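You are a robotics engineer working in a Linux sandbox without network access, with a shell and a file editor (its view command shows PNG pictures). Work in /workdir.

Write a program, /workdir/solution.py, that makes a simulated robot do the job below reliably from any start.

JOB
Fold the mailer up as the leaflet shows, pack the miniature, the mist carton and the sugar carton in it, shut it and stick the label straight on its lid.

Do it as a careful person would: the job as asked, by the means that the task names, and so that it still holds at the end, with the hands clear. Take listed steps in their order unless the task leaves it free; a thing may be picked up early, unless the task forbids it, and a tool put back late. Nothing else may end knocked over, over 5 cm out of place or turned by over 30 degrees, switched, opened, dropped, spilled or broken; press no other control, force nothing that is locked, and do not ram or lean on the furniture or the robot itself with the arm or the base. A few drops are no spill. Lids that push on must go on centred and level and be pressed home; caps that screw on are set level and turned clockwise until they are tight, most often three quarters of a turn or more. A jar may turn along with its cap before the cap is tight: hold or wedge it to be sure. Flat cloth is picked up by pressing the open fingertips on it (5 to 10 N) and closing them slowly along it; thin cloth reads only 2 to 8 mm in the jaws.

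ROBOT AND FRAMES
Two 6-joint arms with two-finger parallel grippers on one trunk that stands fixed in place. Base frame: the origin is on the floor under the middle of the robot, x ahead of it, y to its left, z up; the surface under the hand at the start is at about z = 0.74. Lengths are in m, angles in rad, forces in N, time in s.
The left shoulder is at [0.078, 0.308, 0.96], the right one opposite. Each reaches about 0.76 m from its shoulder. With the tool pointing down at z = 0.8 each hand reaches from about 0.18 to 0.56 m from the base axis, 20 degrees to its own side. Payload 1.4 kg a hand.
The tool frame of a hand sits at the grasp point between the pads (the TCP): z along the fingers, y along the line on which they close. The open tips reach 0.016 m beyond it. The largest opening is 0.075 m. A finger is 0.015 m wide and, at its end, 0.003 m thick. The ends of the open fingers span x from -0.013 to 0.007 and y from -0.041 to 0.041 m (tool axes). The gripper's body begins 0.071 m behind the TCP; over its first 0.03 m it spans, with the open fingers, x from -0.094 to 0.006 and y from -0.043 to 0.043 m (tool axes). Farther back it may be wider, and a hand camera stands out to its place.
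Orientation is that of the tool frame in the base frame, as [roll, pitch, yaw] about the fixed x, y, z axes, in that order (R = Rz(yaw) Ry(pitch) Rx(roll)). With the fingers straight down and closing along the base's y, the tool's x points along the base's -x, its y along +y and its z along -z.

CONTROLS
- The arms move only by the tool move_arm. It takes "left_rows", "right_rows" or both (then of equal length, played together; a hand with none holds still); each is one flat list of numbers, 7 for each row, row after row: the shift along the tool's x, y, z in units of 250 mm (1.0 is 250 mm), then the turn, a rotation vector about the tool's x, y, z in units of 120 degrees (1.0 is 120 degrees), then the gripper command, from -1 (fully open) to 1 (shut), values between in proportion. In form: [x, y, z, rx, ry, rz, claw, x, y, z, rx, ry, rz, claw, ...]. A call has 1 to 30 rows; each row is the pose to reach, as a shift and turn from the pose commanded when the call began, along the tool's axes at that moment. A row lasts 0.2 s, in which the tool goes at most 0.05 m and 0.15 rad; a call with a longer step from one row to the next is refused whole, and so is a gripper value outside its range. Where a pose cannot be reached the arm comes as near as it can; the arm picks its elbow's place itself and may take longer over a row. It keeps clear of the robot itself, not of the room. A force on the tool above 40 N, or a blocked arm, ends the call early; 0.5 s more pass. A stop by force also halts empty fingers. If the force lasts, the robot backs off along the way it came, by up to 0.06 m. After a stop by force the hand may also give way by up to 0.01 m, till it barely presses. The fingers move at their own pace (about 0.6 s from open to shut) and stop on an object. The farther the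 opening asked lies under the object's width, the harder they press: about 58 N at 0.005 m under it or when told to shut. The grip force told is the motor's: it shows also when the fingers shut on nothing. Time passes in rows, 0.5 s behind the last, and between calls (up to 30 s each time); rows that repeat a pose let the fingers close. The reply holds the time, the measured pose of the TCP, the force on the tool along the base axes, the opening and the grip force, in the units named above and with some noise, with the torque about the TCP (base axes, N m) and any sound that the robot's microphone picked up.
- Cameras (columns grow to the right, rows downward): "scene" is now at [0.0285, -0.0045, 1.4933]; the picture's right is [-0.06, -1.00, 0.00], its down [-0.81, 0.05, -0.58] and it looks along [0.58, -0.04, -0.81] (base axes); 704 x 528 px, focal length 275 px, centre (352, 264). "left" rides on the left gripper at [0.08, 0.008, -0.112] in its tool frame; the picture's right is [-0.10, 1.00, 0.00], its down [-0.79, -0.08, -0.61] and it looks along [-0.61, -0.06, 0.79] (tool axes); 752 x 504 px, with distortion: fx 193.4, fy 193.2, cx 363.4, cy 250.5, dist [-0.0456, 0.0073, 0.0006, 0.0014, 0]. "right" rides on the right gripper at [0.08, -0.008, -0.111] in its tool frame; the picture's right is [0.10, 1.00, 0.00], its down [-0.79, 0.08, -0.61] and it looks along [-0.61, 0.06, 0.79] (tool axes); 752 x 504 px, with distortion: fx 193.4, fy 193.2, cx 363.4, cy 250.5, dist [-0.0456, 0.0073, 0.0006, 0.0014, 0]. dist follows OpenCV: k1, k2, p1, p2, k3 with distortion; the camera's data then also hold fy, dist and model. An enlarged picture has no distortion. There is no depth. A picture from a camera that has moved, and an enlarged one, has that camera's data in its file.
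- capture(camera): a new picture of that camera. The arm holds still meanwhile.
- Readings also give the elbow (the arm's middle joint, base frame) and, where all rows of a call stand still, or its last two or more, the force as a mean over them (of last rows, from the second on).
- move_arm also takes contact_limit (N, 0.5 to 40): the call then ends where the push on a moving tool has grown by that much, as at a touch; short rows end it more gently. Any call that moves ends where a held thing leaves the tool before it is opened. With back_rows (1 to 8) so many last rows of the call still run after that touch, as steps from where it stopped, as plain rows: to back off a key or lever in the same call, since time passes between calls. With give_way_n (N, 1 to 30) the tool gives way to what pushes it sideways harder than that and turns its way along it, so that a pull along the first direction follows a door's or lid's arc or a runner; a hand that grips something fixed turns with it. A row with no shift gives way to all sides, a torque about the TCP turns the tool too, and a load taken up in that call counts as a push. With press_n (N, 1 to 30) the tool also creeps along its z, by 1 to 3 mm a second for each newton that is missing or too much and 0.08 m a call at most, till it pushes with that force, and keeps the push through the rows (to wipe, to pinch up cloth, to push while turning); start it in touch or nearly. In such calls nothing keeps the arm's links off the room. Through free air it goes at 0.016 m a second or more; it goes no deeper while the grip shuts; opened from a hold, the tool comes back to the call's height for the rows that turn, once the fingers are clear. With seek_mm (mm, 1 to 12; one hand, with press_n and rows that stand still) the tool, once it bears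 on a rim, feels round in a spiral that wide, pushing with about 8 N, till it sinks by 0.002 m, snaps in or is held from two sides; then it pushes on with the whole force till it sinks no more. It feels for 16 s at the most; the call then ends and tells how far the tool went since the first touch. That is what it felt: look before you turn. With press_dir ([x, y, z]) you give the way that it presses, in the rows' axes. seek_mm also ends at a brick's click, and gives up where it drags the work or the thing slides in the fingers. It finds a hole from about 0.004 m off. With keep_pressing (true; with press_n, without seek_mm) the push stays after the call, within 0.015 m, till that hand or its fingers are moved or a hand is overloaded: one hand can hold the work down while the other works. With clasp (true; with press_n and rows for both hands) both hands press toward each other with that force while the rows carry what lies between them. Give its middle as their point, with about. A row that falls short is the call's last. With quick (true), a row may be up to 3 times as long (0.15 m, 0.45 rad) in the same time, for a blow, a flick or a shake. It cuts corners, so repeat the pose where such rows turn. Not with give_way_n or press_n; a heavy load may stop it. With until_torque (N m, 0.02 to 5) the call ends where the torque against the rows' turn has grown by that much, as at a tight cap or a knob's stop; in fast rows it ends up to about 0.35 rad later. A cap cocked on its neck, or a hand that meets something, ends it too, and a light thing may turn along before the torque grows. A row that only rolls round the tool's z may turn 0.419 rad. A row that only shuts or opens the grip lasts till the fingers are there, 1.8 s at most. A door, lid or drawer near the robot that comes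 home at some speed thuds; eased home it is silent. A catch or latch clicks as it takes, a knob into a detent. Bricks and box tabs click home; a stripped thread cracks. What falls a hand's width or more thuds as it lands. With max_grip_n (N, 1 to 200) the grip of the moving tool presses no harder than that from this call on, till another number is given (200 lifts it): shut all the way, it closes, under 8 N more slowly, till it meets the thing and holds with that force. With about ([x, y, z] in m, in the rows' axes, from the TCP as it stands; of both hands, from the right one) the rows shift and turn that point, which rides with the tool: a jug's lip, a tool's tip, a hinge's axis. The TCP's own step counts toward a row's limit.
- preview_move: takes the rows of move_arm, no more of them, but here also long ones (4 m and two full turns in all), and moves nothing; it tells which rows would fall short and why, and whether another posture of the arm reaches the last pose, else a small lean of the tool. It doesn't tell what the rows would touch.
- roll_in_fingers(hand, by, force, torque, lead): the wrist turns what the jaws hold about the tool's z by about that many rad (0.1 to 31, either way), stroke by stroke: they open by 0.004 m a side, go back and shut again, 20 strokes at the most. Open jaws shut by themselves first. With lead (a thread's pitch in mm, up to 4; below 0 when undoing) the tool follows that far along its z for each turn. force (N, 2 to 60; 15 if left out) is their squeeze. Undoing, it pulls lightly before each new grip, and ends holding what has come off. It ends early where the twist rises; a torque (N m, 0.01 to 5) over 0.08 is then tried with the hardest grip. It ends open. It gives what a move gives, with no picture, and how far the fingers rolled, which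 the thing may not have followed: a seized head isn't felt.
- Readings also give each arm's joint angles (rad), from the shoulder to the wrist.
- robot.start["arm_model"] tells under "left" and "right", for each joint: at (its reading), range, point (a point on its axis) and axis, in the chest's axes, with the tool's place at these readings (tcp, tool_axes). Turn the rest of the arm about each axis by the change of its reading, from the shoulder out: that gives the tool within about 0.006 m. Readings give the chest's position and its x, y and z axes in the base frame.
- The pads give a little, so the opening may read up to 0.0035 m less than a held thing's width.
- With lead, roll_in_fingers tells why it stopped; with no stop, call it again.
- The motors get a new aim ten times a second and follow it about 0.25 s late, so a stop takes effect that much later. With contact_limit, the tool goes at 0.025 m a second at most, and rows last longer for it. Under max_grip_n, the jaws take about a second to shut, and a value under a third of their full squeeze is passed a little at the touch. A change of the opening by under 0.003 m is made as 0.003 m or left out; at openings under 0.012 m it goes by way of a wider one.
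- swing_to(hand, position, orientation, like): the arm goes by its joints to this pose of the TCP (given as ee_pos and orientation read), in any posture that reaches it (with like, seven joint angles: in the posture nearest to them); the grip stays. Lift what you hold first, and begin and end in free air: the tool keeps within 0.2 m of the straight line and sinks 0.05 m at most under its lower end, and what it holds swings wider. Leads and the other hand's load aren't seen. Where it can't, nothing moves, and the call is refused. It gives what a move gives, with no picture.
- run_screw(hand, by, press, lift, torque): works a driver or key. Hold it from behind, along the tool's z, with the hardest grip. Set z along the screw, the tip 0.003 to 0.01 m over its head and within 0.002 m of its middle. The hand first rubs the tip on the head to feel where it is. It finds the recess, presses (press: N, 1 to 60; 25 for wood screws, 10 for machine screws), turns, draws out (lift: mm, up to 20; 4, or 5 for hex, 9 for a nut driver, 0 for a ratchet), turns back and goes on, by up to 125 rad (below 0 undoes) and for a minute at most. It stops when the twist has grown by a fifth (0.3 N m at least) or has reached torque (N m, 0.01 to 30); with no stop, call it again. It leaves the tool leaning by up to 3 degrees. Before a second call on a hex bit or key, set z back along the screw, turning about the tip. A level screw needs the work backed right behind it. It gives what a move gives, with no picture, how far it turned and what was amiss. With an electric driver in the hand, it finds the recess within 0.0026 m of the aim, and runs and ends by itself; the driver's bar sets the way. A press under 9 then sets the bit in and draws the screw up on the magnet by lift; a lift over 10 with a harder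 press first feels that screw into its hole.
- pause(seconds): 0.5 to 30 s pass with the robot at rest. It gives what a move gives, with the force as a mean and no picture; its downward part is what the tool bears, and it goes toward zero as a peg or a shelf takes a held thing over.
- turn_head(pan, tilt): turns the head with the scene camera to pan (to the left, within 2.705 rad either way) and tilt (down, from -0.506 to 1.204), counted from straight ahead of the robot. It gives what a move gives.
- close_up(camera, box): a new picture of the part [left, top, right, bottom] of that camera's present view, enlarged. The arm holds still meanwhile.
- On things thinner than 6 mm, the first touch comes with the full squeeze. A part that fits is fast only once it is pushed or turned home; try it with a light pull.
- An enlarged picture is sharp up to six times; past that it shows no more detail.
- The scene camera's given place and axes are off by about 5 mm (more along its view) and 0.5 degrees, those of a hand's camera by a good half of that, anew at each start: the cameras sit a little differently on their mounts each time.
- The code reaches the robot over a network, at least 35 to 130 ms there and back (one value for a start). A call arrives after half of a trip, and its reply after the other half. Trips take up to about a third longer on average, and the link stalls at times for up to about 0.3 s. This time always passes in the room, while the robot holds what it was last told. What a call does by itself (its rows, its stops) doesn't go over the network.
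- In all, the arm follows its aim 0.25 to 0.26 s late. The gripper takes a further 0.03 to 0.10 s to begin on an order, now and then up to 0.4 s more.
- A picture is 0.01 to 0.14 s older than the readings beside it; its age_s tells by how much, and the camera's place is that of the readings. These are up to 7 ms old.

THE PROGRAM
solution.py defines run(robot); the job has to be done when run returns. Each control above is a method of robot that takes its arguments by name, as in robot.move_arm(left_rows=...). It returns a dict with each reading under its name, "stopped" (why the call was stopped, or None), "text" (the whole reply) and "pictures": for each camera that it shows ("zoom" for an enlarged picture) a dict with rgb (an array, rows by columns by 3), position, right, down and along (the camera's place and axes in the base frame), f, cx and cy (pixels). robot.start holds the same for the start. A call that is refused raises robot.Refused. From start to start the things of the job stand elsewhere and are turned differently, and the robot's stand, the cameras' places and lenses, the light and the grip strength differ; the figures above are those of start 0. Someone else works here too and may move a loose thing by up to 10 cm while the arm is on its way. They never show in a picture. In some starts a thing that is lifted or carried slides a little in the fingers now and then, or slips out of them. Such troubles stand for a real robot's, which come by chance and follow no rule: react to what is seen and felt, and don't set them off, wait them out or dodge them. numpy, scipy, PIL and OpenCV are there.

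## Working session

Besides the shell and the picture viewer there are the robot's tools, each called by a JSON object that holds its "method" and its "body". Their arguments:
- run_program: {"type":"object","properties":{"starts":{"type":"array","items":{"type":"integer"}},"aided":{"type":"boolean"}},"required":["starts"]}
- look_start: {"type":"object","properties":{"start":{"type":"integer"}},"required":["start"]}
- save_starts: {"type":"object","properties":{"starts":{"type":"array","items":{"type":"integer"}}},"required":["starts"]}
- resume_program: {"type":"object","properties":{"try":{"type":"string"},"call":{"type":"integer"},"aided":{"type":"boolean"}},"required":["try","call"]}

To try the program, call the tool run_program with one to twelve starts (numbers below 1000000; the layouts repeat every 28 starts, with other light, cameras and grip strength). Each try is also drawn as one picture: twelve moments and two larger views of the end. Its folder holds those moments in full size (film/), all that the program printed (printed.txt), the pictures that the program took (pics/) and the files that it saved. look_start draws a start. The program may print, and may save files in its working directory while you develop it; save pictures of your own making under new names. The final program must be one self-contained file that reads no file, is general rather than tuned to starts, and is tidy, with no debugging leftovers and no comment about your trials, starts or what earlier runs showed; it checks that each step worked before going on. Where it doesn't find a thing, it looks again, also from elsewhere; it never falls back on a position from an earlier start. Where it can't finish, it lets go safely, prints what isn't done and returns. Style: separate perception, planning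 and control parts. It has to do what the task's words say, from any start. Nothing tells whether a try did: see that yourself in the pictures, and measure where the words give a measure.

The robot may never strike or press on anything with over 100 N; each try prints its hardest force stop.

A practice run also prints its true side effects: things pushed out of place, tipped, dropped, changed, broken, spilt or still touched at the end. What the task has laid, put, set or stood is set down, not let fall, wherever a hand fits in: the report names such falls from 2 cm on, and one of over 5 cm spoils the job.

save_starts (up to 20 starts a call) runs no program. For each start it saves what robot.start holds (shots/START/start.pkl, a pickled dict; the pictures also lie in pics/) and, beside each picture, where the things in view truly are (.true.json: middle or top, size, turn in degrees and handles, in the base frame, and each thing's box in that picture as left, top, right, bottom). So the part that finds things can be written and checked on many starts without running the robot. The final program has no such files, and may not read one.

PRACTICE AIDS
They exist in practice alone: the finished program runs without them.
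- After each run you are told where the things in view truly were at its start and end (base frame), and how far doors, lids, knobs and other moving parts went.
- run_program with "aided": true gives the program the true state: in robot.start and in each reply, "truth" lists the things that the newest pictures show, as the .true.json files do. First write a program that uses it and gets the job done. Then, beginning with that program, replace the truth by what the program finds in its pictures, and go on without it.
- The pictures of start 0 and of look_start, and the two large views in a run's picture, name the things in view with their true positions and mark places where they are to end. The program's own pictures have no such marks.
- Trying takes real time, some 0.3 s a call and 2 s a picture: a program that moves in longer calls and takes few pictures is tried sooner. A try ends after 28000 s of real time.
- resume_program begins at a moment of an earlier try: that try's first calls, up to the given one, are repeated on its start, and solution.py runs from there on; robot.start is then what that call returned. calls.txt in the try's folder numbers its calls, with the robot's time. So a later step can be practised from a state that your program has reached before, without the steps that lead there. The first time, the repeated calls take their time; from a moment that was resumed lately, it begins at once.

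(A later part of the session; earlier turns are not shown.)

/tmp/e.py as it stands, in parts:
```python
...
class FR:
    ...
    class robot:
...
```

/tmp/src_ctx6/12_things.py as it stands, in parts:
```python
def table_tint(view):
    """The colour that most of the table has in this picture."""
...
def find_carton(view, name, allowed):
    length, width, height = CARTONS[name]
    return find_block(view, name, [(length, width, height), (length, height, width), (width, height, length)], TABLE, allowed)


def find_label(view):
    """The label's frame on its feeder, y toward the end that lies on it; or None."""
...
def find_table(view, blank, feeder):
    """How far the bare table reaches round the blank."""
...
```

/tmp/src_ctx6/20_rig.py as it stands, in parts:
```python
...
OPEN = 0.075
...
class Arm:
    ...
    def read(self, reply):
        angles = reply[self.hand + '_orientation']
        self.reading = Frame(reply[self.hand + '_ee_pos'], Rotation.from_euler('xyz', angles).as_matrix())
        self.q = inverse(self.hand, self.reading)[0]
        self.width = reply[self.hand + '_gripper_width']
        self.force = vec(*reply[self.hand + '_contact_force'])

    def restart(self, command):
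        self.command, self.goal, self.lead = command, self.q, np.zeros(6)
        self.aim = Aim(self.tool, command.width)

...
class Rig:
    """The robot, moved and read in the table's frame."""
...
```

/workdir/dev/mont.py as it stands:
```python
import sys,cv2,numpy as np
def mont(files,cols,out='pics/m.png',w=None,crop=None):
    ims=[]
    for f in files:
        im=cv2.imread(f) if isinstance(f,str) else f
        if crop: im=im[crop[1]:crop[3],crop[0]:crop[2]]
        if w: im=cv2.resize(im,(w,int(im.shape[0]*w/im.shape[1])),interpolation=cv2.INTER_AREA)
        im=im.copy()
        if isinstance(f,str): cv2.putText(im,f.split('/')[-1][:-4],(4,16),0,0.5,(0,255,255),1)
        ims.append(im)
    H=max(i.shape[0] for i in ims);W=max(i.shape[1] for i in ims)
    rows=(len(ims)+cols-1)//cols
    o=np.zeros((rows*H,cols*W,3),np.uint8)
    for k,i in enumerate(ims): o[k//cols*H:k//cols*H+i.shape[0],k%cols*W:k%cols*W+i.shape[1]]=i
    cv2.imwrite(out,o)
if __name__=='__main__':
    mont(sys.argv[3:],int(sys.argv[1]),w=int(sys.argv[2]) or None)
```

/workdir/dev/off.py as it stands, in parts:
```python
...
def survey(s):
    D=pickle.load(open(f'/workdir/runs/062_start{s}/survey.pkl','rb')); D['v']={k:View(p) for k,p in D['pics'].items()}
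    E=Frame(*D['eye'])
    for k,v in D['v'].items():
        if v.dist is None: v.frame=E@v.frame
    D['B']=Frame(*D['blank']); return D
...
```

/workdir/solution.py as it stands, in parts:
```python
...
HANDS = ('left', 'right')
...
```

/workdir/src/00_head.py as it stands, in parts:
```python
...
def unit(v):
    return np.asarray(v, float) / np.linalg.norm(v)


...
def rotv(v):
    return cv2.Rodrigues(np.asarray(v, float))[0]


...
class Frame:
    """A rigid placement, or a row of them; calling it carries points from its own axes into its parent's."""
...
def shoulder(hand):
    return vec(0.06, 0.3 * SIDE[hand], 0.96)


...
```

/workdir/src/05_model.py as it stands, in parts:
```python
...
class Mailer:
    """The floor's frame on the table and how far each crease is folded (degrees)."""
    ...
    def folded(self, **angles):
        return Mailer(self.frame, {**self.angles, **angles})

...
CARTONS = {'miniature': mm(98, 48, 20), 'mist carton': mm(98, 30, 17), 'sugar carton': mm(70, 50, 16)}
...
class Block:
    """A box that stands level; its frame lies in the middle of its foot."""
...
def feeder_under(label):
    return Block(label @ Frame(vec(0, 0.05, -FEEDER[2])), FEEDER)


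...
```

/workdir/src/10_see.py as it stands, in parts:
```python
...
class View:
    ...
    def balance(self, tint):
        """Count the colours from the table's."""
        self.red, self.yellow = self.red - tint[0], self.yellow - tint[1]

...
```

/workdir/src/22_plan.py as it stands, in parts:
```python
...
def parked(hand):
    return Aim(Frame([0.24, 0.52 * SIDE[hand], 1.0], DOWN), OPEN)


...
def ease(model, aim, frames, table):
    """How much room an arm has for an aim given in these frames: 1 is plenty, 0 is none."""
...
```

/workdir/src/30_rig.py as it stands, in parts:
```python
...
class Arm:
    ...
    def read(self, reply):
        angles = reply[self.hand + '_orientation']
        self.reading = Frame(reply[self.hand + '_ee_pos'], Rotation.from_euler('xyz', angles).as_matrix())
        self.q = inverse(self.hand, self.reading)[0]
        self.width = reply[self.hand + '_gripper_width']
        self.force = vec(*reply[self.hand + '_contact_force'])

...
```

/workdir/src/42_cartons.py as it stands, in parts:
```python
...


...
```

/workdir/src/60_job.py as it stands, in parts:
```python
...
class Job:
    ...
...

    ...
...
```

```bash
    hand.go(*(behind_wing(a, np.interp(a, (0, 45), (lid, -8))) for a in steps(0, 172, 10)), speed=0.07)
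    hand.job.note(172, hand)
    hand.wait(4)
    hand.go(*(behind_wing(a, -12, 4, 0) for a in steps(172, 80, 15)), speed=0.08)
    hand.go(hand.aim.shifted(mm(50, 0, 20)))
    hand.job.observe(**{'wing' + hand.name[0].upper(): 100})
    hand.park()
    release_box(holder)


def fold_flap(hand, holder):
    grip_box(holder)
    lid = hand.job.box.angles['lid']
    hand.reach(on_flap(0, lid, 60, 60, -lid))
    hand.go(on_flap(0, lid, 60, 0, -lid))
    hand.go(on_flap(10, -10, 30), on_flap(10, -10), on_flap(10, -10), speed=0.06)
    hand.go(*(on_flap(a, np.interp(a, (10, 100), (-10, -28))) for a in steps(10, 100, 8)), speed=0.08)
    hand.job.note('folded', hand)
    hand.wait(4)
    hand.go(*(on_flap(a, -22) for a in steps(100, 58, 10)), on_flap(58, -22, 40), on_flap(58, -22, 40, 60))
    hand.job.observe(flap=55)
    hand.park()
    release_box(holder)


def shut_lid(hand, holder):
    """Pinch the flap in while the lid comes down, so that it goes behind the front wall; then press the lid home."""
    holder.hover(on_side_top(86, 30))
    holder.go(on_side_top(86, 6), speed=0.06)
    holder.settle()
    holder.go(on_side_top(86, 0, 3), on_side_top(86, 0, 13), speed=0.04)
    hand.job.observe()
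    start = over_flap(55, -20, 10).opened(72)
    hand.reach(start.shifted(mm(30, 0, 40)))
    hand.go(start)
    hand.go(*(over_flap(flap, lid) for lid, flap in ((-20, 55), (-10, 66), (0, 80), (12, 95), (24, 107), (34, 114), (42, 117))), speed=0.06)
    hand.job.note('pinched', hand)
    hand.follow([on_lid(lid, lean, 43, 5, 3.5) for lid, lean in ((46, 10), (51, 15), (56, 19), (61, 22))], 4)
    hand.job.note('61', hand)
    hand.follow([on_lid(63, 12, 58, 6), on_lid(68, 12, 64, 6)], 4)
    hand.job.note('68', hand)
    holder.go(on_side_top(86), on_side_top(116, 30), speed=0.06)
    hand.follow([on_lid(lid, 12, 68, 7) for lid in (76, 83, 90)], 5)
    hand.go(on_lid(90, 12, 68, 12), on_lid(90, 12, 68, 20), speed=0.04)
    hand.job.note('home', hand)
    hand.lift_off()
    hand.job.box = hand.job.box.folded(lid=90, flap=90, wingL=90, wingR=90)


def slide(job, target):
    """Drag the mailer to another place with both hands pressing on it."""
    for _ in range(7):
        here = job.box.frame
        if np.linalg.norm(here.p - target.p) < 0.009 and abs(wrap(here.yaw - target.yaw)) < 4:
            return
        path = slide_path(job.box, target, job.table)
        grip, count = slide_grip(job.models, touches(job.box), path, job.table)
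        for hand in job.hands:
            hand.hover(grip[hand.name].of(hand.name).shifted(0.02 * UP))
        if np.linalg.norm(job.box.frame.p - here.p) < 0.008:
            plans = {}
            for hand, touch in grip.items():
                aims = [touch.carried(path[k]) for k in range(count)]
                drags = [1.5 * (b.tips - a.tips) / max(np.linalg.norm(b.tips - a.tips), 0.003) for a, b in zip(aims, aims[1:])]
                plans[hand] = [aims[0].shifted(0.006 * UP), aims[0], aims[0].pushing(-5 * UP)]
                plans[hand] += [aim.pushing(drag - 5 * UP) for aim, drag in zip(aims[1:], drags)] + [aims[-1].pushing(-4 * UP)]
            job.rig.move(0.04, **{hand: plan[:3] for hand, plan in plans.items()})
            job.rig.move(0.1, **{hand: plan[3:] for hand, plan in plans.items()})
            job.box = Mailer(path[count - 1], job.box.angles)
            job.rig.move(0.06, **{hand: [plan[-1].eased, plan[-1].eased.shifted(0.025 * UP)] for hand, plan in plans.items()})
        job.stand_back()
        job.note(f'slid {count}/{len(path.p)}')
        job.observe()
    raise Trouble('the mailer cannot be brought to its place')
EOF
cat >> src/20_poses.py <<'EOF'


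def touches(box):
    """Ways in which a hand can press on the mailer to drag it."""
    angles = box.angles
    if angles['lid'] > 75:
        return [on_shut_lid(72, 0), pose((72, 0, 70), (35, 0), 0), pose((72, 0, 70), (25, 15), 60)]
    if angles['innerR'] > 60:
        return [on_side_top(86)]
    if angles['innerL'] > 60:
        spots = [(150, 0), (200, 0)]
    else:
        spots = [(x, 0) for x in (-200, -130, 130, 200)] + [(0, 170), (0, 235)]
        spots += [(-110, 165), (110, 165), (0, 0), (0, -80)] * (angles['back earL'] < 20)
    return [on_side_top(86)] * (angles['innerL'] > 60) + [
        fingertip(spot, (lean * cos(camera), lean * sin(camera)), camera)
        for spot, camera, lean in product(spots, range(0, 360, 45), (0, 25))]
EOF
cat > src/42_cartons.py <<'EOF'


# ----------------------------------------------------------------------------------------------
# Control: the cartons and the label
# ----------------------------------------------------------------------------------------------

CARTON_GRIP = 6.   # N
CARRY_HEIGHT = 45.


def drag_nearer(job, name):
    """Draw a carton that lies too far off toward the left shoulder with a fingertip."""
    carton, hand = job.cartons[name], job.hands[0]
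    way = shoulder('left') - carton.frame.p
    hand = hand.within(Frame(carton.frame.p, rz(np.degrees(np.arctan2(way[1], way[0])))))
    touch = pose((0, 0, 1000 * carton.size[2]), (35, 0), 180)
    hand.reach(touch.shifted(0.025 * UP))
    hand.go(touch, touch.pushing(-3 * UP), speed=0.04)
    hand.go(touch.shifted(0.06 * OUT).pushing(OUT - 3 * UP), speed=0.06)
    hand.lift_off()


def take_carton(job, name):
    """Pick a carton up with the left hand; gives the hand's lean."""
    hand = job.hands[0]
    for _ in range(6):
        hand.park()
        carton = job.locate(name)
        grasp = choose_grasp(job.obstacles('left', without=name), carton)
        if grasp is None:
            drag_nearer(job, name)
            continue
        frame, lean = grasp
        size, room, width = carton.size, jaw_room(carton.size), 1000 * carton.size[1]
        hand.within(frame).reach(round_carton(size, lean, room, 35))
        seen = job.locate_from_hand(name)
        job.note(f'take {name} lean {lean} ' + ('unseen' if seen is None else str(np.round(frame.inverse()(seen.frame.p) * 1000))))
        if seen is None or np.linalg.norm(seen.frame.p - frame.p) > 0.02:
            continue
        taker = hand.within(Frame(seen.frame.p, rz(frame.yaw + wrap(seen.frame.yaw - frame.yaw, 180))))
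        taker.go(round_carton(size, lean, room, 18), speed=0.08)
        taker.settle()
        taker.go(round_carton(size, lean, room), speed=0.06)
        taker.go(round_carton(size, lean, width + 4), *[round_carton(size, lean, width - 16)] * 3, speed=0.06, max_grip_n=CARTON_GRIP)
        if abs(1000 * hand.arm.width - width + 1) < 5:
            taker.go(round_carton(size, lean, width - 16, CARRY_HEIGHT - 10), speed=0.08)
        if abs(1000 * hand.arm.width - width + 1) < 5:
            job.held = Block(round_carton(size, lean, 0).frame.inverse(), size)
            del job.cartons[name]
            return lean
        taker.go(taker.aim.opened(room), round_carton(size, lean, room, 35), speed=0.08)
    raise Trouble(f'the {name} cannot be picked up')


def set_down(hand, size, lean, base, room):
    """Lower the held carton onto what lies under it, and let go."""
    width = 1000 * size[1]
    hand.settle()
    hand.go(round_carton(size, lean, width - 16, base + 3), speed=0.05)
    hand.go(*[round_carton(size, lean, room, base + 3)] * 2, speed=0.05)


def put_aside(job, name, busy):
    lean, hand = take_carton(job, name), job.hands[0]
    size = job.held.size
    carton = Block(flat(*hand.arm.aim.tips[:2], (hand.arm.aim.frame @ job.held.frame).yaw), size)
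    others = [other.points for other in job.cartons.values()]
    spot = free_spot(job.obstacles('left', carrying=False), carton, lean, np.vstack([busy, *others]))
    hand = hand.within(spot or carton.frame)
    hand.reach(round_carton(size, lean, 1000 * size[1] - 16, CARRY_HEIGHT - 10))
    set_down(hand, size, lean, 0, jaw_room(size))
    job.held, job.cartons[name] = None, Block(hand.frame, size)
    hand.go(round_carton(size, lean, jaw_room(size), 35))
    hand.park()
    job.note(f'aside {name} {hand.frame.p.round(3)} {hand.frame.yaw:.0f}')
    if spot is None:
        raise Trouble(f'there is no room for the {name}')


def lay_in(hand, size, lean, base):
    """Carry the held carton over the left wall and lay it in the middle, at that height (mm)."""
    width = 1000 * size[1]
    over = round_carton(size, lean, width - 16, 82)
    hand.reach(round_carton(size, lean, width - 16, CARRY_HEIGHT).shifted(mm(185, -12, 0)))
    hand.go(over.shifted(mm(170, -12, 0)), over.shifted(mm(60, -6, 0)), over.shifted(mm(0, 2, 0)), speed=0.15)
    hand.job.note('over', hand)
    set_down(hand, size, lean, base, width + 6)
    hand.job.note('open', hand)
    out = round_carton(size, lean, width + 6, 85)
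    hand.go(out, speed=0.08)
    hand.go(out.shifted(mm(60, -10, 0)), out.shifted(mm(150, -30, 20)), speed=0.15)


def pack(job, name):
    hand = job.hands[0]
    lean = take_carton(job, name)
    if lean > 20:
        raise Trouble('too far')
    lay_in(hand, job.held.size, lean, 3 + sum(1000 * CARTONS[other][2] for other in job.packed))
    job.held = None
    job.packed.append(name)


LABEL_OUT = 54.5   # how far the held label stands out from the fingertips, mm


def label_stroke(tilt, skew):
    """In the label's frame: down before its free end, under it, up, shut and off the feeder."""
    return [at_label(y, z, tilt, width, skew) for y, z, width in (
        (-40, 20, 30), (-37, -8.4, 30), (-26, -8.4, 30), (-24.5, 0, 20), (-20.3, 7, 8), (-20.3, 7, 0), (-20.3, 7, 0), (-20.3, 40, 0), (-25, 70, 0))]


def take_label(job):
    hand, stroke = job.hands[1], label_stroke(job.tilt, job.skew)
    hand = hand.within(job.label)
    hand.reach(stroke[0].shifted(0.025 * UP))
    hand.go(*stroke[:2], speed=0.1)
    hand.settle()
    hand.go(*stroke[2:-1], speed=0.03, max_grip_n=200)
    hand.go(stroke[-1], speed=0.05)
    job.held = Block(Frame(vec(0, 0, TIP)), mm(66, 4, LABEL_OUT))


def lay_label(hand, helper):
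    """Touch the lid with the label's far end, lay it down from there, hold it with the other hand and press it all over."""
    def laying(angle, width=0., back=0.):
        return at_label(34 - LABEL_OUT * cos(angle) - back, 69.5 + LABEL_OUT * sin(angle), 62, width, hand.job.skew)

    hand.hover(laying(28).shifted(0.03 * UP))
    hand.go(laying(28).shifted(0.012 * UP), speed=0.05)
    hand.settle()
    hand.go(*map(laying, (28, 20, 12, 7)), speed=0.03)
    hand.job.held = None
    helper.reach(on_shut_lid(60, 22, 40))
    helper.go(on_shut_lid(0, 22, 15))
    helper.go(on_shut_lid(0, 22), on_shut_lid(0, 22, 0, 4), speed=0.04)
    hand.go(laying(7, 10), laying(6, 10, 25), speed=0.03)
    hand.go(laying(6, 10, 25).shifted(mm(60, 0, 50)))
    hand.park()
    helper.go(on_shut_lid(0, 22, 8), speed=0.05)
    helper.go(*(on_shut_lid(x, y, *touch) for y, x in product((22, 0, -22), (0, 15, -15)) for touch in ((8, 0), (0, 0), (0, 4), (8, 0))), speed=0.06)
    helper.lift_off()
EOF
cat > src/60_job.py <<'EOF'


# ----------------------------------------------------------------------------------------------
# The job
# ----------------------------------------------------------------------------------------------

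class Step:
    """A part of the job: its motions at the mailer, and the crease angles (least, usual, most) that it has to leave."""

    def __init__(self, name, motions, folds):
        self.name, self.motions, self.folds = name, motions, folds
        self.usual = {panel: usual for panel, (_, usual, _) in folds.items()}

    def done(self, job):
        return all(least <= job.box.angles[panel] <= most for panel, (least, _, most) in self.folds.items())

    def do(self, job):
        self.motions(*job.hands)


class Packing(Step):
    def __init__(self, carton):
        super().__init__('packing the ' + carton, lambda left, right: [lay_in(left, CARTONS[carton], lean, 3) for lean in (0, 20)], {})
        self.carton = carton

    def done(self, job):
        return self.carton in job.packed

    def do(self, job):
        pack(job, self.carton)


class Labelling(Step):
    def done(self, job):
        return job.labelled

    def do(self, job):
        take_label(job)
        self.motions(*job.hands)
        job.labelled = True


def by_right(motions):
    return lambda left, right: motions(right, left)


EAR, SQUARE = (72, 92, 112), (75, 90, 105)
STEPS = [
    Step('the left back ear', fold_back_ear, {'back earL': EAR}),
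    Step('the front wall', fold_front_wall, {'front': (70, 86, 105)}),
    Step('the left front ear', fold_front_ear, {'front earL': EAR}),
    Step('the right back ear', by_right(fold_back_ear), {'back earR': EAR}),
    Step('the right front ear', by_right(fold_front_ear), {'front earR': EAR}),
    Step('the back and left walls', fold_first_side,
         {'back': (70, 85, 105), 'lid': (-60, -25, 90), 'outerL': SQUARE, 'topL': (60, 90, 120), 'innerL': (60, 90, 120)}),
    Step('the right wall', by_right(fold_second_side), {'outerR': SQUARE, 'topR': (60, 90, 120), 'innerR': (60, 90, 120)}),
    *map(Packing, CARTONS),
    Step('the left wing', fold_wing, {'wingL': (85, 100, 125)}),
    Step('the right wing', by_right(fold_wing), {'wingR': (85, 100, 125)}),
    Step('the tuck flap', by_right(fold_flap), {'flap': (38, 55, 110)}),
    Step('shutting the lid', by_right(shut_lid), {'lid': (82, 90, 100), 'flap': (70, 90, 110)}),
    Labelling('the label', by_right(lay_label), {})]

# From where a hand's camera looks at the blank: place (ahead, outward, up), lean to the side, lean ahead, roll.
STATIONS = [((0, 80, 160), 0, 0, 0), ((30, 60, 130), 10, 0, -70), ((40, 130, 120), 40, 10, -20), ((-40, 140, 110), 45, 30, 50),
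            ((-40, 30, 130), 5, 30, 0), ((-20, -20, 130), 20, 10, 70), ((20, -30, 130), 0, 5, 100), ((-20, 110, 120), -15, -10, 40),
            ((-50, 90, 110), 0, 0, -80)]


class Job:
    """What is known of the things on the table, and the way through the steps."""

    def __init__(self, robot):
        self.rig = Rig(robot)
        self.hands = [Hand(self, hand) for hand in HANDS]
        self.box = self.table = self.label = self.held = self.tint = None
        self.tilt = self.skew = 0.
        self.cartons, self.packed, self.labelled = {}, [], False

    @property
    def models(self):
        return {hand: arm.model for hand, arm in self.rig.arms.items()}

    def obstacles(self, hand, without=None, carrying=True):
        points = [self.box.points] + [carton.points for name, carton in self.cartons.items() if name != without]
        other = np.vstack(self.rig.arms[HANDS[hand == 'left']].parts)
        carries = carrying and self.held and (hand == 'left') == (len(self.packed) < len(CARTONS))
        return Obstacles(self.models[hand], self.table, np.vstack(points), other, self.held.points if carries else np.zeros((0, 3)))

    def look(self, point, size):
        view = self.rig.look(point, size)
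        view.balance(self.tint)
        return view

    def survey(self):
        """Find the blank, the label, the table and the cartons, and fit the arms to what their cameras see."""
        rig = self.rig
        rig.move(0.2, **{hand: [parked(hand)] for hand in HANDS})
        rig.take(rig.robot.turn_head(pan=0., tilt=1.1))
        blank, score = search_blank(rig.look())
        if score < 0.3:
            raise Trouble('the blank is not in sight')
        view = rig.look(blank(mm(0, 60, 0)), 0.46)
        blank = fit_blank(view, blank)[0]
        rig.eye_error = fit_camera(view, view.frame, blank, (3, 2), spread=(.005, .01))[0] @ view.frame.inverse()
        self.box = Mailer(blank)
        view = rig.look(vec(0.45, 0, TABLE), 1.05)
        self.tint = table_tint(view)
        view.balance(self.tint)
        self.label = find_label(view)
        if self.label is None:
            raise Trouble('the label is not in sight')
        self.label = find_label(self.look(self.label.p, 0.22)) or self.label
        self.table = find_table(view, blank, feeder_under(self.label))
        for name in CARTONS:
            self.locate(name)
        for hand in self.hands:
            self.calibrate(hand.within(Frame()))
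        self.tilt, self.skew = max(product((40, 33, 26), (22, 11, 0)), key=lambda way: min(
            0.5, *(ease(self.models['right'], aim, self.label, None) for aim in label_stroke(*way))))

    def calibrate(self, hand):
        arm, s, blank = hand.arm, SIDE[hand.name], self.box.frame
        middle = vec(np.clip(blank.p[0], 0.35, 0.40), s * np.clip(s * blank.p[1], -0.04, 0.10), TABLE)
        sights = []
        for place, side, ahead, roll in STATIONS:
            aim = Aim(Frame(middle + mm(*place) * [1, s, 1], rx(-s * side) @ ry(-ahead) @ rz(-s * roll) @ DOWN), OPEN)
            if self.obstacles(hand.name).clearance(aim) < 0.02:
                continue
            hand.reach(aim)
            view, mount = self.rig.hand_view(hand.name)
            edges = sight_blank(view, blank, len(sights) < 2)
            if edges:
                sights.append((arm.true_q, mount, edges))
                arm.refit(sights)
        hand.park()
        self.note(f'calibrated {hand.name} {[round(float(np.median(np.abs(e.misfit(arm.model.camera(q, m))))), 1) for q, m, e in sights]}')
        if len(sights) < 4:
            raise Trouble(f'the {hand.name} camera does not see the blank')

    def locate(self, name):
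        """Find a carton on the table: where it was last seen, or else anywhere."""
        def allowed(point):
            return self.table.inside(point) > 0 and self.table.clearance(point) > 0

        last = [self.cartons[name].frame.p] if name in self.cartons else []
        for middle, size in [(p, 0.26) for p in last] + [(vec(0.45, y, TABLE), 0.55) for y in (0.28, 0.4, 0., -0.3)]:
            view = self.look(middle, size)
            carton = find_carton(view, name, allowed)
            if carton and view.shows(view.project(carton.corners)).all():
                self.cartons[name] = carton
                return carton
        raise Trouble(f'the {name} is not in sight')

    def locate_from_hand(self, name):
        view = self.rig.hand_view('left')[0]
        view.balance(table_tint(view))
        return find_carton(view, name, lambda point: np.linalg.norm(point - self.cartons[name].frame.p) < 0.15)

    def stand_back(self):
        for hand in self.hands:
            hand.park()

    def let_go(self):
        """Take both hands off whatever they press on or hold."""
        for hand in (hand.within(Frame()) for hand in self.hands):
            aim = hand.aim.eased
            loose = aim.opened(min(75., max(1000 * aim.width, 1000 * hand.arm.width + 14)))
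            if self.obstacles(hand.name).clearance(loose) < 0.015:
                hand.go(aim, loose, speed=0.06, max_grip_n=200)
                hand.go(*self.obstacles(hand.name).raised(loose, unit(UP - loose.frame.R[:, 2]), 1000 * 0.00005 + loose.tips[2] - TABLE), speed=0.06)
        self.held = None
        self.observe()
        self.stand_back()

    def make_room(self, demands):
        """Bring the mailer to a place that suits the next step, with no carton in the way."""
        places = plan_places(self.box.frame, demands)
        self.note('places ' + ' '.join(f'{p.p[0]*1000:.0f},{p.p[1]*1000:.0f},{p.yaw:.0f}:{d.cost(Frame([p.p],[p.R]))[0]:.1f}' for p, d in zip(places, demands)) if len(demands) == len(STEPS) or np.linalg.norm(places[0].p - self.box.frame.p) > 1e-6 else None)
        path = slide_path(self.box, places[0], self.table)
        now = np.vstack([*path(Mailer(Frame(), self.box.angles).points[::2]), places[0](demands[0].footprint)])
        later = np.vstack([now, *(place(step.footprint) for place, step in zip(places, demands))])
        for name in sorted(self.cartons, key=lambda name: np.linalg.norm(self.cartons[name].frame.p - shoulder('left'))):
            if self.cartons[name].distance(now).min() < 0.015:
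                put_aside(self, name, later)
        slide(self, places[0])

    def work(self):
        shapes = [Mailer(Frame())]
        for step in STEPS:
            shapes.append(shapes[-1].folded(**step.usual))
        demands = [Rehearsal(self, step, shape).demands for step, shape in zip(STEPS, shapes)]
        for k, step in enumerate(STEPS):
            if k < self.first: continue  # DEV
            for _ in range(self.tries):
                self.begin(k)  # DEV
                try:
                    self.make_room(demands[k:])
                    step.do(self)
                    self.box = self.box.folded(**step.usual)
                    self.stand_back()
                    self.observe()
                except Trouble as trouble:
                    print(f'{step.name}: {trouble}')
                    self.let_go()
                self.end(k)  # DEV
                if step.done(self):
                    break
            else:
                raise Trouble(f'{step.name} is not done')
EOF
python - <<'EOF'
s=open('/workdir/src/10_see.py').read()
s=s.replace('''def fit_arm(model, sights):''','''def sight_blank(view, blank, unsure):
    """The blank's edges in a hand camera's picture, or None. While the arm is little known, the search is wider."""
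    turns = np.r_[np.zeros((1, 3)), 0.07 * np.eye(3), -0.07 * np.eye(3)][:7 if unsure else 1]
    fits = (fit_camera(view, view.frame.nudged(np.r_[0, 0, 0, turn]), blank, (25, 16, 10, 6, 4, 3)[not unsure:]) for turn in turns)
    _, edges, hits = max(fits, key=lambda fit: fit[2])
    return edges if hits > 90 else None


def fit_arm(model, sights):''')
open('/workdir/src/10_see.py','w').write(s)
s=open('/workdir/src/22_plan.py').read()
s=s.replace('''    rooms = [model.solve(frames @ aim.frame)[1] / 0.15, (table.clearance((frames @ aim.frame)(hull)).min(-1) - 0.006) / 0.025]
''','''    rooms = [model.solve(frames @ aim.frame)[1] / 0.15]
    if table:
        rooms.append((table.clearance((frames @ aim.frame)(hull)).min(-1) - 0.006) / 0.025)
''')
open('/workdir/src/22_plan.py','w').write(s)
EOF
cat > dev/dbg.py <<'EOF'


import pickle, time, traceback
np.set_printoptions(precision=4, suppress=True, linewidth=170)
TRUE_NAME = {'front wall': 'front', 'back wall': 'back', 'lid': 'lid', 'tuck flap': 'flap'}
for _s, _w in (('L', 'left'), ('R', 'right')):
    TRUE_NAME.update({f'{_w} front ear': 'front ear' + _s, f'{_w} back ear': 'back ear' + _s, f'{_w} outer wall': 'outer' + _s, f'{_w} wall top': 'top' + _s,
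                      f'{_w} inner wall': 'inner' + _s, f'{_w} wing': 'wing' + _s})
SHORT = {n: {'front': 'F', 'back': 'B', 'lid': 'Lid', 'flap': 'Fl'}.get(n) or ''.join(w[0] for w in n[:-1].split()) + n[-1] for n in PANELS}


class Spy:
    """Counts calls and keeps the truth."""
    def __init__(self, robot):
        self.r = robot; self.start = robot.start; self.Refused = robot.Refused; self.n = 0; self.truth = {}
    def __getattr__(self, name):
        def call(**kw):
            rep = getattr(self.r, name)(**kw); self.n += 1
            if rep.get('stopped'): print(f'#{self.n} STOP', rep['stopped'][:110])
            heard = rep.get('text', '').partition('heard')[2].split('\n')[0]
            if heard: print(f'#{self.n} heard{heard[:60]}')
            if rep.get('truth'): self.truth = {t['name'].replace('mailer ', ''): t for t in rep['truth']}
            return rep
        return call


def freeze(o):
    if isinstance(o, dict): return {k: freeze(v) for k, v in o.items()}
    if isinstance(o, (list, tuple)): return type(o)(freeze(v) for v in o)
    if type(o).__name__ in ('Frame', 'Aim', 'Arm', 'ArmModel', 'Mailer', 'Block', 'Table'): return {'__c': type(o).__name__, **freeze(o.__dict__)}
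    return o
def thaw(o):
    if isinstance(o, dict):
        d = {k: thaw(v) for k, v in o.items() if k != '__c'}
        if '__c' in o: x = object.__new__(globals()[o['__c']]); x.__dict__.update(d); return x
        return d
    if isinstance(o, (list, tuple)): return type(o)(thaw(v) for v in o)
    return o
def pack_view(v):
    return dict(png=cv2.imencode('.png', v.rgb)[1].tobytes(), position=v.frame.p, right=v.frame.R[:, 0], down=v.frame.R[:, 1], along=v.frame.R[:, 2], f=v.f[0], fy=v.f[1], cx=v.centre[0], cy=v.centre[1], dist=v.dist)


class Dev(Job):
    """Takes the mailer from the truth, and logs."""
    first, last, tries, verbose, C, step = 0, 99, 1, True, None, -1
    def __init__(s, robot):
        spy = Spy(robot); s.log = []; s.shown = {}
        st = pickle.loads(STATE) if 'STATE' in globals() else None
        if st: spy.n, spy.start = st['n'], st['reply']
        Job.__init__(s, spy)
        if st:
            s.rig.__dict__.update(thaw(st['rig'])); s.__dict__.update(thaw(st['job'])); s.hands = [Hand(s, h) for h in HANDS]; s.first = s.step; s.rig.look()
        s.L, s.R = s.hands
    def keep(s):
        st = dict(n=s.rig.robot.n, reply={k: v for k, v in s.rig.reply.items() if k not in ('pictures', 'truth')},
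                  rig=freeze({k: v for k, v in s.rig.__dict__.items() if k not in ('robot', 'reply', 'overview')}),
                  job=freeze({k: v for k, v in s.__dict__.items() if k not in ('rig', 'hands', 'L', 'R', 'log', 'demands', 'first', 'last', 'tries', 'verbose')}))
        pickle.dump(st, open(f'state{s.rig.robot.n}.pkl', 'wb'))
    def true_box(s):
        T = s.rig.robot.truth; m = T.get('mailer')
        if m is None: return None, 0, 0
        F = flat(*m['centre'][:2], m['yaw'])
        if s.C is None: s.C = s.box.frame @ F.inverse()
        return Mailer(s.C @ F, {**s.box.angles, **{TRUE_NAME[k]: t['now'] for k, t in T.items() if 'now' in t}}), m['tilt'], m['centre'][2] - 0.7415
    def shot(s, tag):
        v = s.look(s.box.frame(mm(0, 50, 40)), 0.46); box, tilt, z = s.true_box()
        s.log.append(dict(n=s.rig.robot.n, tag=tag, step=s.step, view=pack_view(v), tint=s.tint, true=freeze(box), tilt=tilt, prior=freeze(s.box), arms=freeze(s.rig.arms), T=s.rig.robot.truth, cartons=freeze(s.cartons), C=freeze(s.C)))
        return box, tilt, z
    def tell(s, box, tilt, z):
        if box is None: return 'no truth'
        d = s.box.frame.inverse() @ box.frame; out = ''
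        for n, a in box.angles.items():
            if abs(a - s.shown.get(n, 0)) > 2.5: out += f'{SHORT[n]}={a:.0f} '; s.shown[n] = a
        if np.abs(d.p).max() > 0.0025 or abs(d.yaw) > 1.5 or tilt > 1: out += f'|{d.p[0] * 1000:.0f},{d.p[1] * 1000:.0f},{d.yaw:.0f}' + (f' t{tilt}' if tilt > 1 else '')
        return out
    def now(s, hand):
        a = hand.arm; r = lambda v: ','.join(f'{x:.0f}' for x in v); B = s.box.frame.R.T; m = vec(SIDE[hand.name] * -1, 1, 1)
        return f"{hand.name[0].upper()}(e {r(-m * (B @ a.lag) * 1000)} L {r(m * (B @ a.load))} w{a.width * 1000:.0f})"
    def note(s, tag, *hands):
        if tag is None: return
        if not hands: print(f'#{s.rig.robot.n}', tag)
        elif s.verbose: print(f' {s.rig.robot.n + 1}', tag, *(s.now(h) for h in hands), s.tell(*s.shot(tag)))
    def observe(s, **expected):
        s.box = s.box.folded(**expected)
        box, tilt, z = s.shot('observe'); t = s.tell(box, tilt, z)
        if t: print(f' {s.rig.robot.n} obs', t)
        if box: s.box = box
    def begin(s, k):
        s.step = k
        if k > s.last: raise Trouble('enough')
        s.keep(); print(f'== {k} {STEPS[k].name} state{s.rig.robot.n} t={s.rig.reply["t"]:.0f}')
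    def end(s, k): pass
    def main(s, body=None):
        try:
            if s.box is None: s.survey(); s.observe()
            (body or s.work)()
        except Trouble as e: print('END:', e)
        except Exception: traceback.print_exc(file=__import__('sys').stdout)
        s.keep(); print('last state', s.rig.robot.n, 't', s.rig.reply['t'])
        pickle.dump(s.log, open('log.pkl', 'wb'))
EOF
cat > dev/all.py <<'EOF'

def run(robot):
    Dev(robot).main()
EOF
cat > dev/off.py <<'EOF'
import sys,os,glob,json,time
for f in sorted(glob.glob('/workdir/src/*.py'))+['/workdir/dev/dbg.py']: exec(compile(open(f).read(),f,'exec'))
sys.path.insert(0,'/workdir/dev')
from mont import mont
def lastrun(): return sorted(glob.glob('/workdir/runs/*'))[-1]
def bgr(v): return cv2.cvtColor(v.rgb,cv2.COLOR_RGB2BGR)
def loadview(png):
    j=json.load(open(png[:-4]+'.json')); j['rgb']=cv2.cvtColor(cv2.imread(png),cv2.COLOR_BGR2RGB); return View(j)
def truth(i):
    T={}
    for c in ['scene','right','left']:
        for t in json.load(open(f'/workdir/shots/{i}/pics/000_{c}.true.json'))['things']: T[t['name']]=t
    return T
def dots(im,uv,col=(0,0,255),r=1):
    for u in np.atleast_2d(uv):
        if np.abs(u).max()<3000: cv2.circle(im,tuple(np.round(u*8).astype(int)),r*8,col,-1,cv2.LINE_AA,3)
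def survey(s):
    D=pickle.load(open(f'/workdir/runs/062_start{s}/survey.pkl','rb')); D['v']={k:View(p) for k,p in D['pics'].items()}
    E=Frame(*D['eye'])
    for k,v in D['v'].items():
        if v.dist is None: v.frame=E@v.frame
    D['B']=Frame(*D['blank']); return D
SV=(0,4,6,11,13,15,16)
def unpack_view(d): return View({**d,'rgb':cv2.imdecode(np.frombuffer(d['png'],np.uint8),1)})
def log(run): return pickle.load(open(glob.glob(f'/workdir/runs/{run}*/log.pkl')[0],'rb'))
EOF
python - <<'EOF'
import json,glob
n=set()
for f in glob.glob('/workdir/shots/*/pics/*.true.json'):
    n|={t['name'] for t in json.load(open(f))['things']}
print(n)
EOF
```

```text
{'mailer left inner wall', 'mailer right wall top', 'mist carton', 'mailer tuck flap', 'mailer inside', 'sugar carton', 'mailer left lid wing', 'mailer left front ear', 'mailer right front ear', 'mailer left outer wall', 'mailer lid', 'label feeder', 'mailer right outer wall', 'mailer front wall', 'label', 'mailer left back ear', 'mailer right lid wing', 'mailer right inner wall', 'mailer left wall top', 'miniature', 'mailer', 'mailer back wall', 'mailer right back ear'}bash: git: command not found
```

```bash
cd /workdir && sed -i "s/f'{_w} wing'/f'{_w} lid wing'/" dev/dbg.py && ls src && cat > dev/dry.py <<'EOF'
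exec(open('/workdir/dev/off.py').read())
class Fake:
    Refused=Exception
    def __init__(s):
        s.F={h:parked(h).frame for h in HANDS}; s.w={h:OPEN for h in HANDS}; s.t=0; s.block=0; s.clamped=False; s.start=s.rep(); s.click=False
    def rep(s,text=''):
        r={'t':s.t,'stopped':None,'text':text}
        for h in HANDS:
            r[h+'_ee_pos']=s.F[h].p; r[h+'_orientation']=Rotation.from_matrix(s.F[h].R).as_euler('xyz'); r[h+'_gripper_width']=s.w[h]; r[h+'_contact_force']=[0,0,0]
        return r
    def preview_move(s,**k): return {'text':''}
    def pause(s,seconds): s.t+=seconds; return s.rep()
    def move_arm(s,**k):
        for h in HANDS:
            if h+'_rows' in k:
                r=np.reshape(k[h+'_rows'],(-1,7)); n=len(r); r=r[-1]; s.F[h]=s.F[h]@Frame(r[:3]*.25,rotv(r[3:6]*np.radians(120))); w=(1-r[6])*OPEN/2
                if h=='left' and s.block:
                    if w<s.block: w=s.block; s.clamped=True
                    elif s.clamped: s.block=0; s.clamped=False
                s.w[h]=w
        s.t+=0.2*n+0.65
        return s.rep('heard: click' if any(abs(w-0.0072)<1e-4 for w in s.w.values()) and np.random.rand()<0.7 else '')
class Dry(Dev):
    verbose=False
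    def keep(s): pass
    def observe(s,**e): s.box=s.box.folded(**e)
    def locate(s,n): return s.cartons[n]
    def locate_from_hand(s,n): s.rig.robot.r.block=s.cartons[n].size[1]; return s.cartons[n]
    def begin(s,k): s.step=k; s.t0=time.process_time()
    def end(s,k):
        if time.process_time()-s.t0>8: print('  slow',k,round(time.process_time()-s.t0))
def drag_nearer(job,name,real=drag_nearer):
    real(job,name); c=job.cartons[name]; w=shoulder('left')-c.frame.p; w[2]=0; job.cartons[name]=Block(Frame(c.frame.p+0.06*unit(w),c.frame.R),c.size); print('drag',name)
Rig.settle=lambda *a,**k:None
def dry(i):
    D=survey(i); V=D['v']; j=Dry(Fake()); j.tint=table_tint(V['table'])
    for k,v in V.items():
        if v.dist is None: v.balance(j.tint)
    j.label=find_label(V['label']); j.table=find_table(V['table'],D['B'],feeder_under(j.label)); j.box=Mailer(D['B'])
    for h in HANDS: j.rig.arms[h].model.x=D['x'][h]; j.rig.arms[h].restart(j.rig.arms[h].command)
    for n in CARTONS: j.cartons[n]=find_carton(V[n],n,lambda p:True)
    j.tilt,j.skew=max(product((40,33,26),(22,11,0)),key=lambda way:min(0.5,*(ease(j.models['right'],aim,j.label,None) for aim in label_stroke(*way))))
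    print('START',i,j.tilt,j.skew); t=time.process_time()
    try: j.work()
    except Trouble as e: print('END',e)
    print('sim',round(j.rig.reply['t']),'calls',j.rig.robot.n,'cpu',round(time.process_time()-t))
if __name__=='__main__':
    for i in sys.argv[1:]: dry(int(i))
EOF
python dev/dry.py 0 2>&1 | tail -30
```

```text
00_head.py
05_model.py
10_see.py
12_things.py
20_poses.py
22_plan.py
30_rig.py
32_hand.py
40_fold.py
42_cartons.py
60_job.py
START 0 40 22
#0 places 403,-140,-70:0.0 428,-100,-90:0.0 428,-100,-90:0.0 428,-100,-90:0.0 428,-100,-90:0.0 428,-100,-90:0.0 378,-20,-90:0.0 378,-20,-90:0.0 378,-20,-90:0.0 378,-20,-90:0.0 378,-20,-90:0.0 378,-20,-90:0.0 428,-40,-90:0.0 428,-40,-90:0.0 428,-40,-90:0.1
#2 take miniature lean 0 [0. 0. 0.]
#20 aside miniature [0.335 0.205 0.74 ] 180
#22 take sugar carton lean 20 [0. 0. 0.]
#40 aside sugar carton [0.56  0.325 0.74 ] 90
#54 slid 17/17
#83 places 428,-100,-90:0.0 428,-100,-90:0.0 428,-100,-90:0.0 428,-100,-90:0.0 428,-100,-90:0.0 378,-20,-90:0.0 378,-20,-90:0.0 378,-20,-90:0.0 378,-20,-90:0.0 378,-20,-90:0.0 378,-20,-90:0.0 428,-40,-90:0.0 428,-40,-90:0.0 428,-40,-90:0.1
#97 slid 9/9
#220 take mist carton lean 0 [0. 0. 0.]
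#238 aside mist carton [0.56  0.145 0.74 ] 60
#299 heard: click
#301 heard: click
#303 heard: click
#305 heard: click
#313 places 378,-20,-90:0.0 378,-20,-90:0.0 378,-20,-90:0.0 378,-20,-90:0.0 378,-20,-90:0.0 378,-20,-90:0.0 428,-40,-90:0.0 428,-40,-90:0.0 428,-40,-90:0.1
#327 slid 8/8
#351 heard: click
#353 heard: click
#369 take miniature lean 0 [0. 0. 0.]
#393 take mist carton lean 0 [0. 0. 0.]
#419 take sugar carton lean 0 [0. 0. 0.]
#491 places 428,-40,-90:0.0 428,-40,-90:0.0 428,-40,-90:0.1
#505 slid 6/6
sim 883 calls 610 cpu 8
```

```bash
cd /workdir && sed -i "s/if heard: print/if heard and not globals().get('Fake'): print/" dev/dbg.py && sed -i "s/    def keep(s): pass/    def keep(s): pass\n    def note(s,t,*h):\n        if t and not h and not t.startswith('take') and (not t.startswith('places') or s.step==0): print('  ',s.step,t)/" dev/dry.py && (python dev/dry.py 4 6 11 > /tmp/d1.txt 2>&1 & python dev/dry.py 13 15 16 > /tmp/d2.txt 2>&1; wait; cat /tmp/d1.txt /tmp/d2.txt | cut -c1-330)
```

```text
START 4 40 22
   0 places 428,-20,-90:0.0 440,-60,-90:0.0 440,-60,-90:0.0 440,-60,-90:0.0 440,-60,-90:0.0 440,-60,-90:0.0 390,20,-90:0.0 390,20,-90:0.0 390,20,-90:0.0 390,20,-90:0.0 390,20,-90:0.0 390,20,-90:0.2 440,-40,-90:0.0 440,-40,-90:0.0 440,-40,-90:0.0
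   0 aside mist carton [0.35  0.295 0.74 ] 90
   0 slid 6/6
   1 slid 6/6
   5 aside miniature [0.455 0.355 0.74 ] 180
   6 slid 8/8
   12 slid 7/7
sim 843 calls 584 cpu 8
START 6 33 22
   0 places 428,-0,-80:0.0 428,-0,-80:0.0 428,-0,-80:0.0 428,-0,-80:0.1 428,-0,-80:0.0 415,-60,-70:1.0 403,160,-70:0.0 378,100,-80:0.0 378,100,-80:0.0 378,100,-80:0.0 378,100,-80:0.0 378,100,-80:0.0 378,100,-80:0.0 428,80,-80:0.0 428,80,-80:0.0
   0 slid 5/5
   5 aside miniature [0.29 0.37 0.74] 90
   5 slid 8/8
   6 aside mist carton [0.395 0.49  0.74 ] -150
   6 slid 15/15
   7 slid 9/9
   13 slid 6/6
sim 884 calls 606 cpu 8
START 11 40 22
   0 places 340,-60,-60:0.0 415,-60,-90:0.0 415,-60,-90:0.0 415,-60,-90:0.0 415,-60,-90:0.0 415,-60,-90:0.0 415,60,-80:0.0 365,40,-90:0.0 365,40,-90:0.0 365,40,-90:0.0 365,40,-90:0.0 365,40,-90:0.0 415,-20,-90:0.0 415,-20,-90:0.0 415,-20,-90:0.0
   0 aside mist carton [0.275 0.37  0.74 ] 120
the left back ear: the left hand finds no free way
END the left hand finds no free way
sim 33 calls 30 cpu 3
START 13 40 22
   0 places 415,-20,-90:0.0 440,-60,-100:0.0 440,-60,-100:0.0 440,-60,-100:0.0 440,-60,-100:0.0 440,-60,-100:0.0 465,-0,-120:0.0 390,-20,-90:0.0 390,-20,-90:0.0 390,-20,-90:0.0 390,-20,-90:0.0 390,-20,-90:0.5 390,-20,-90:0.0 390,-20,-90:0.0 390,-20,-90:0.6
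   0 aside sugar carton [0.425 0.31  0.74 ] 180
   0 aside miniature [0.47 0.4  0.74] 180
   0 slid 11/32
   0 slid 20/20
   1 slid 8/8
   6 slid 10/10
packing the miniature: the hands cannot get at the mailer to move it
END packing the miniature is not done
sim 554 calls 361 cpu 7
START 15 40 22
   0 places 428,-20,-80:0.0 428,-60,-90:0.0 428,-60,-90:0.0 428,-60,-90:0.0 428,-60,-90:0.0 428,-60,-90:0.0 428,100,-90:0.0 428,100,-90:0.0 428,100,-90:0.0 428,100,-90:0.0 403,-0,-90:0.4 403,-0,-90:0.1 403,-0,-90:0.0 403,-0,-90:0.0 403,-0,-90:0.5
   0 slid 5/5
   1 slid 8/8
   5 aside miniature [0.455 0.355 0.74 ] 180
   6 slid 11/11
packing the mist carton: too far
END packing the mist carton is not done
sim 543 calls 361 cpu 6
START 16 40 22
   0 places 378,-60,-90:0.0 378,-60,-90:1.0 378,-60,-90:0.0 390,-60,-80:0.0 390,-60,-80:0.0 390,-60,-80:0.0 440,100,-80:0.0 440,100,-80:0.0 440,100,-80:0.0 440,100,-80:0.0 340,100,-80:0.0 340,100,-80:0.0 340,100,-80:0.0 390,60,-80:0.0 390,60,-80:0.0
   0 aside miniature [0.26  0.295 0.74 ] 90
   0 aside sugar carton [0.35  0.385 0.74 ] 150
   0 slid 11/11
the left back ear: the left hand finds no free way
END the left back ear is not done
sim 82 calls 64 cpu 3
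```

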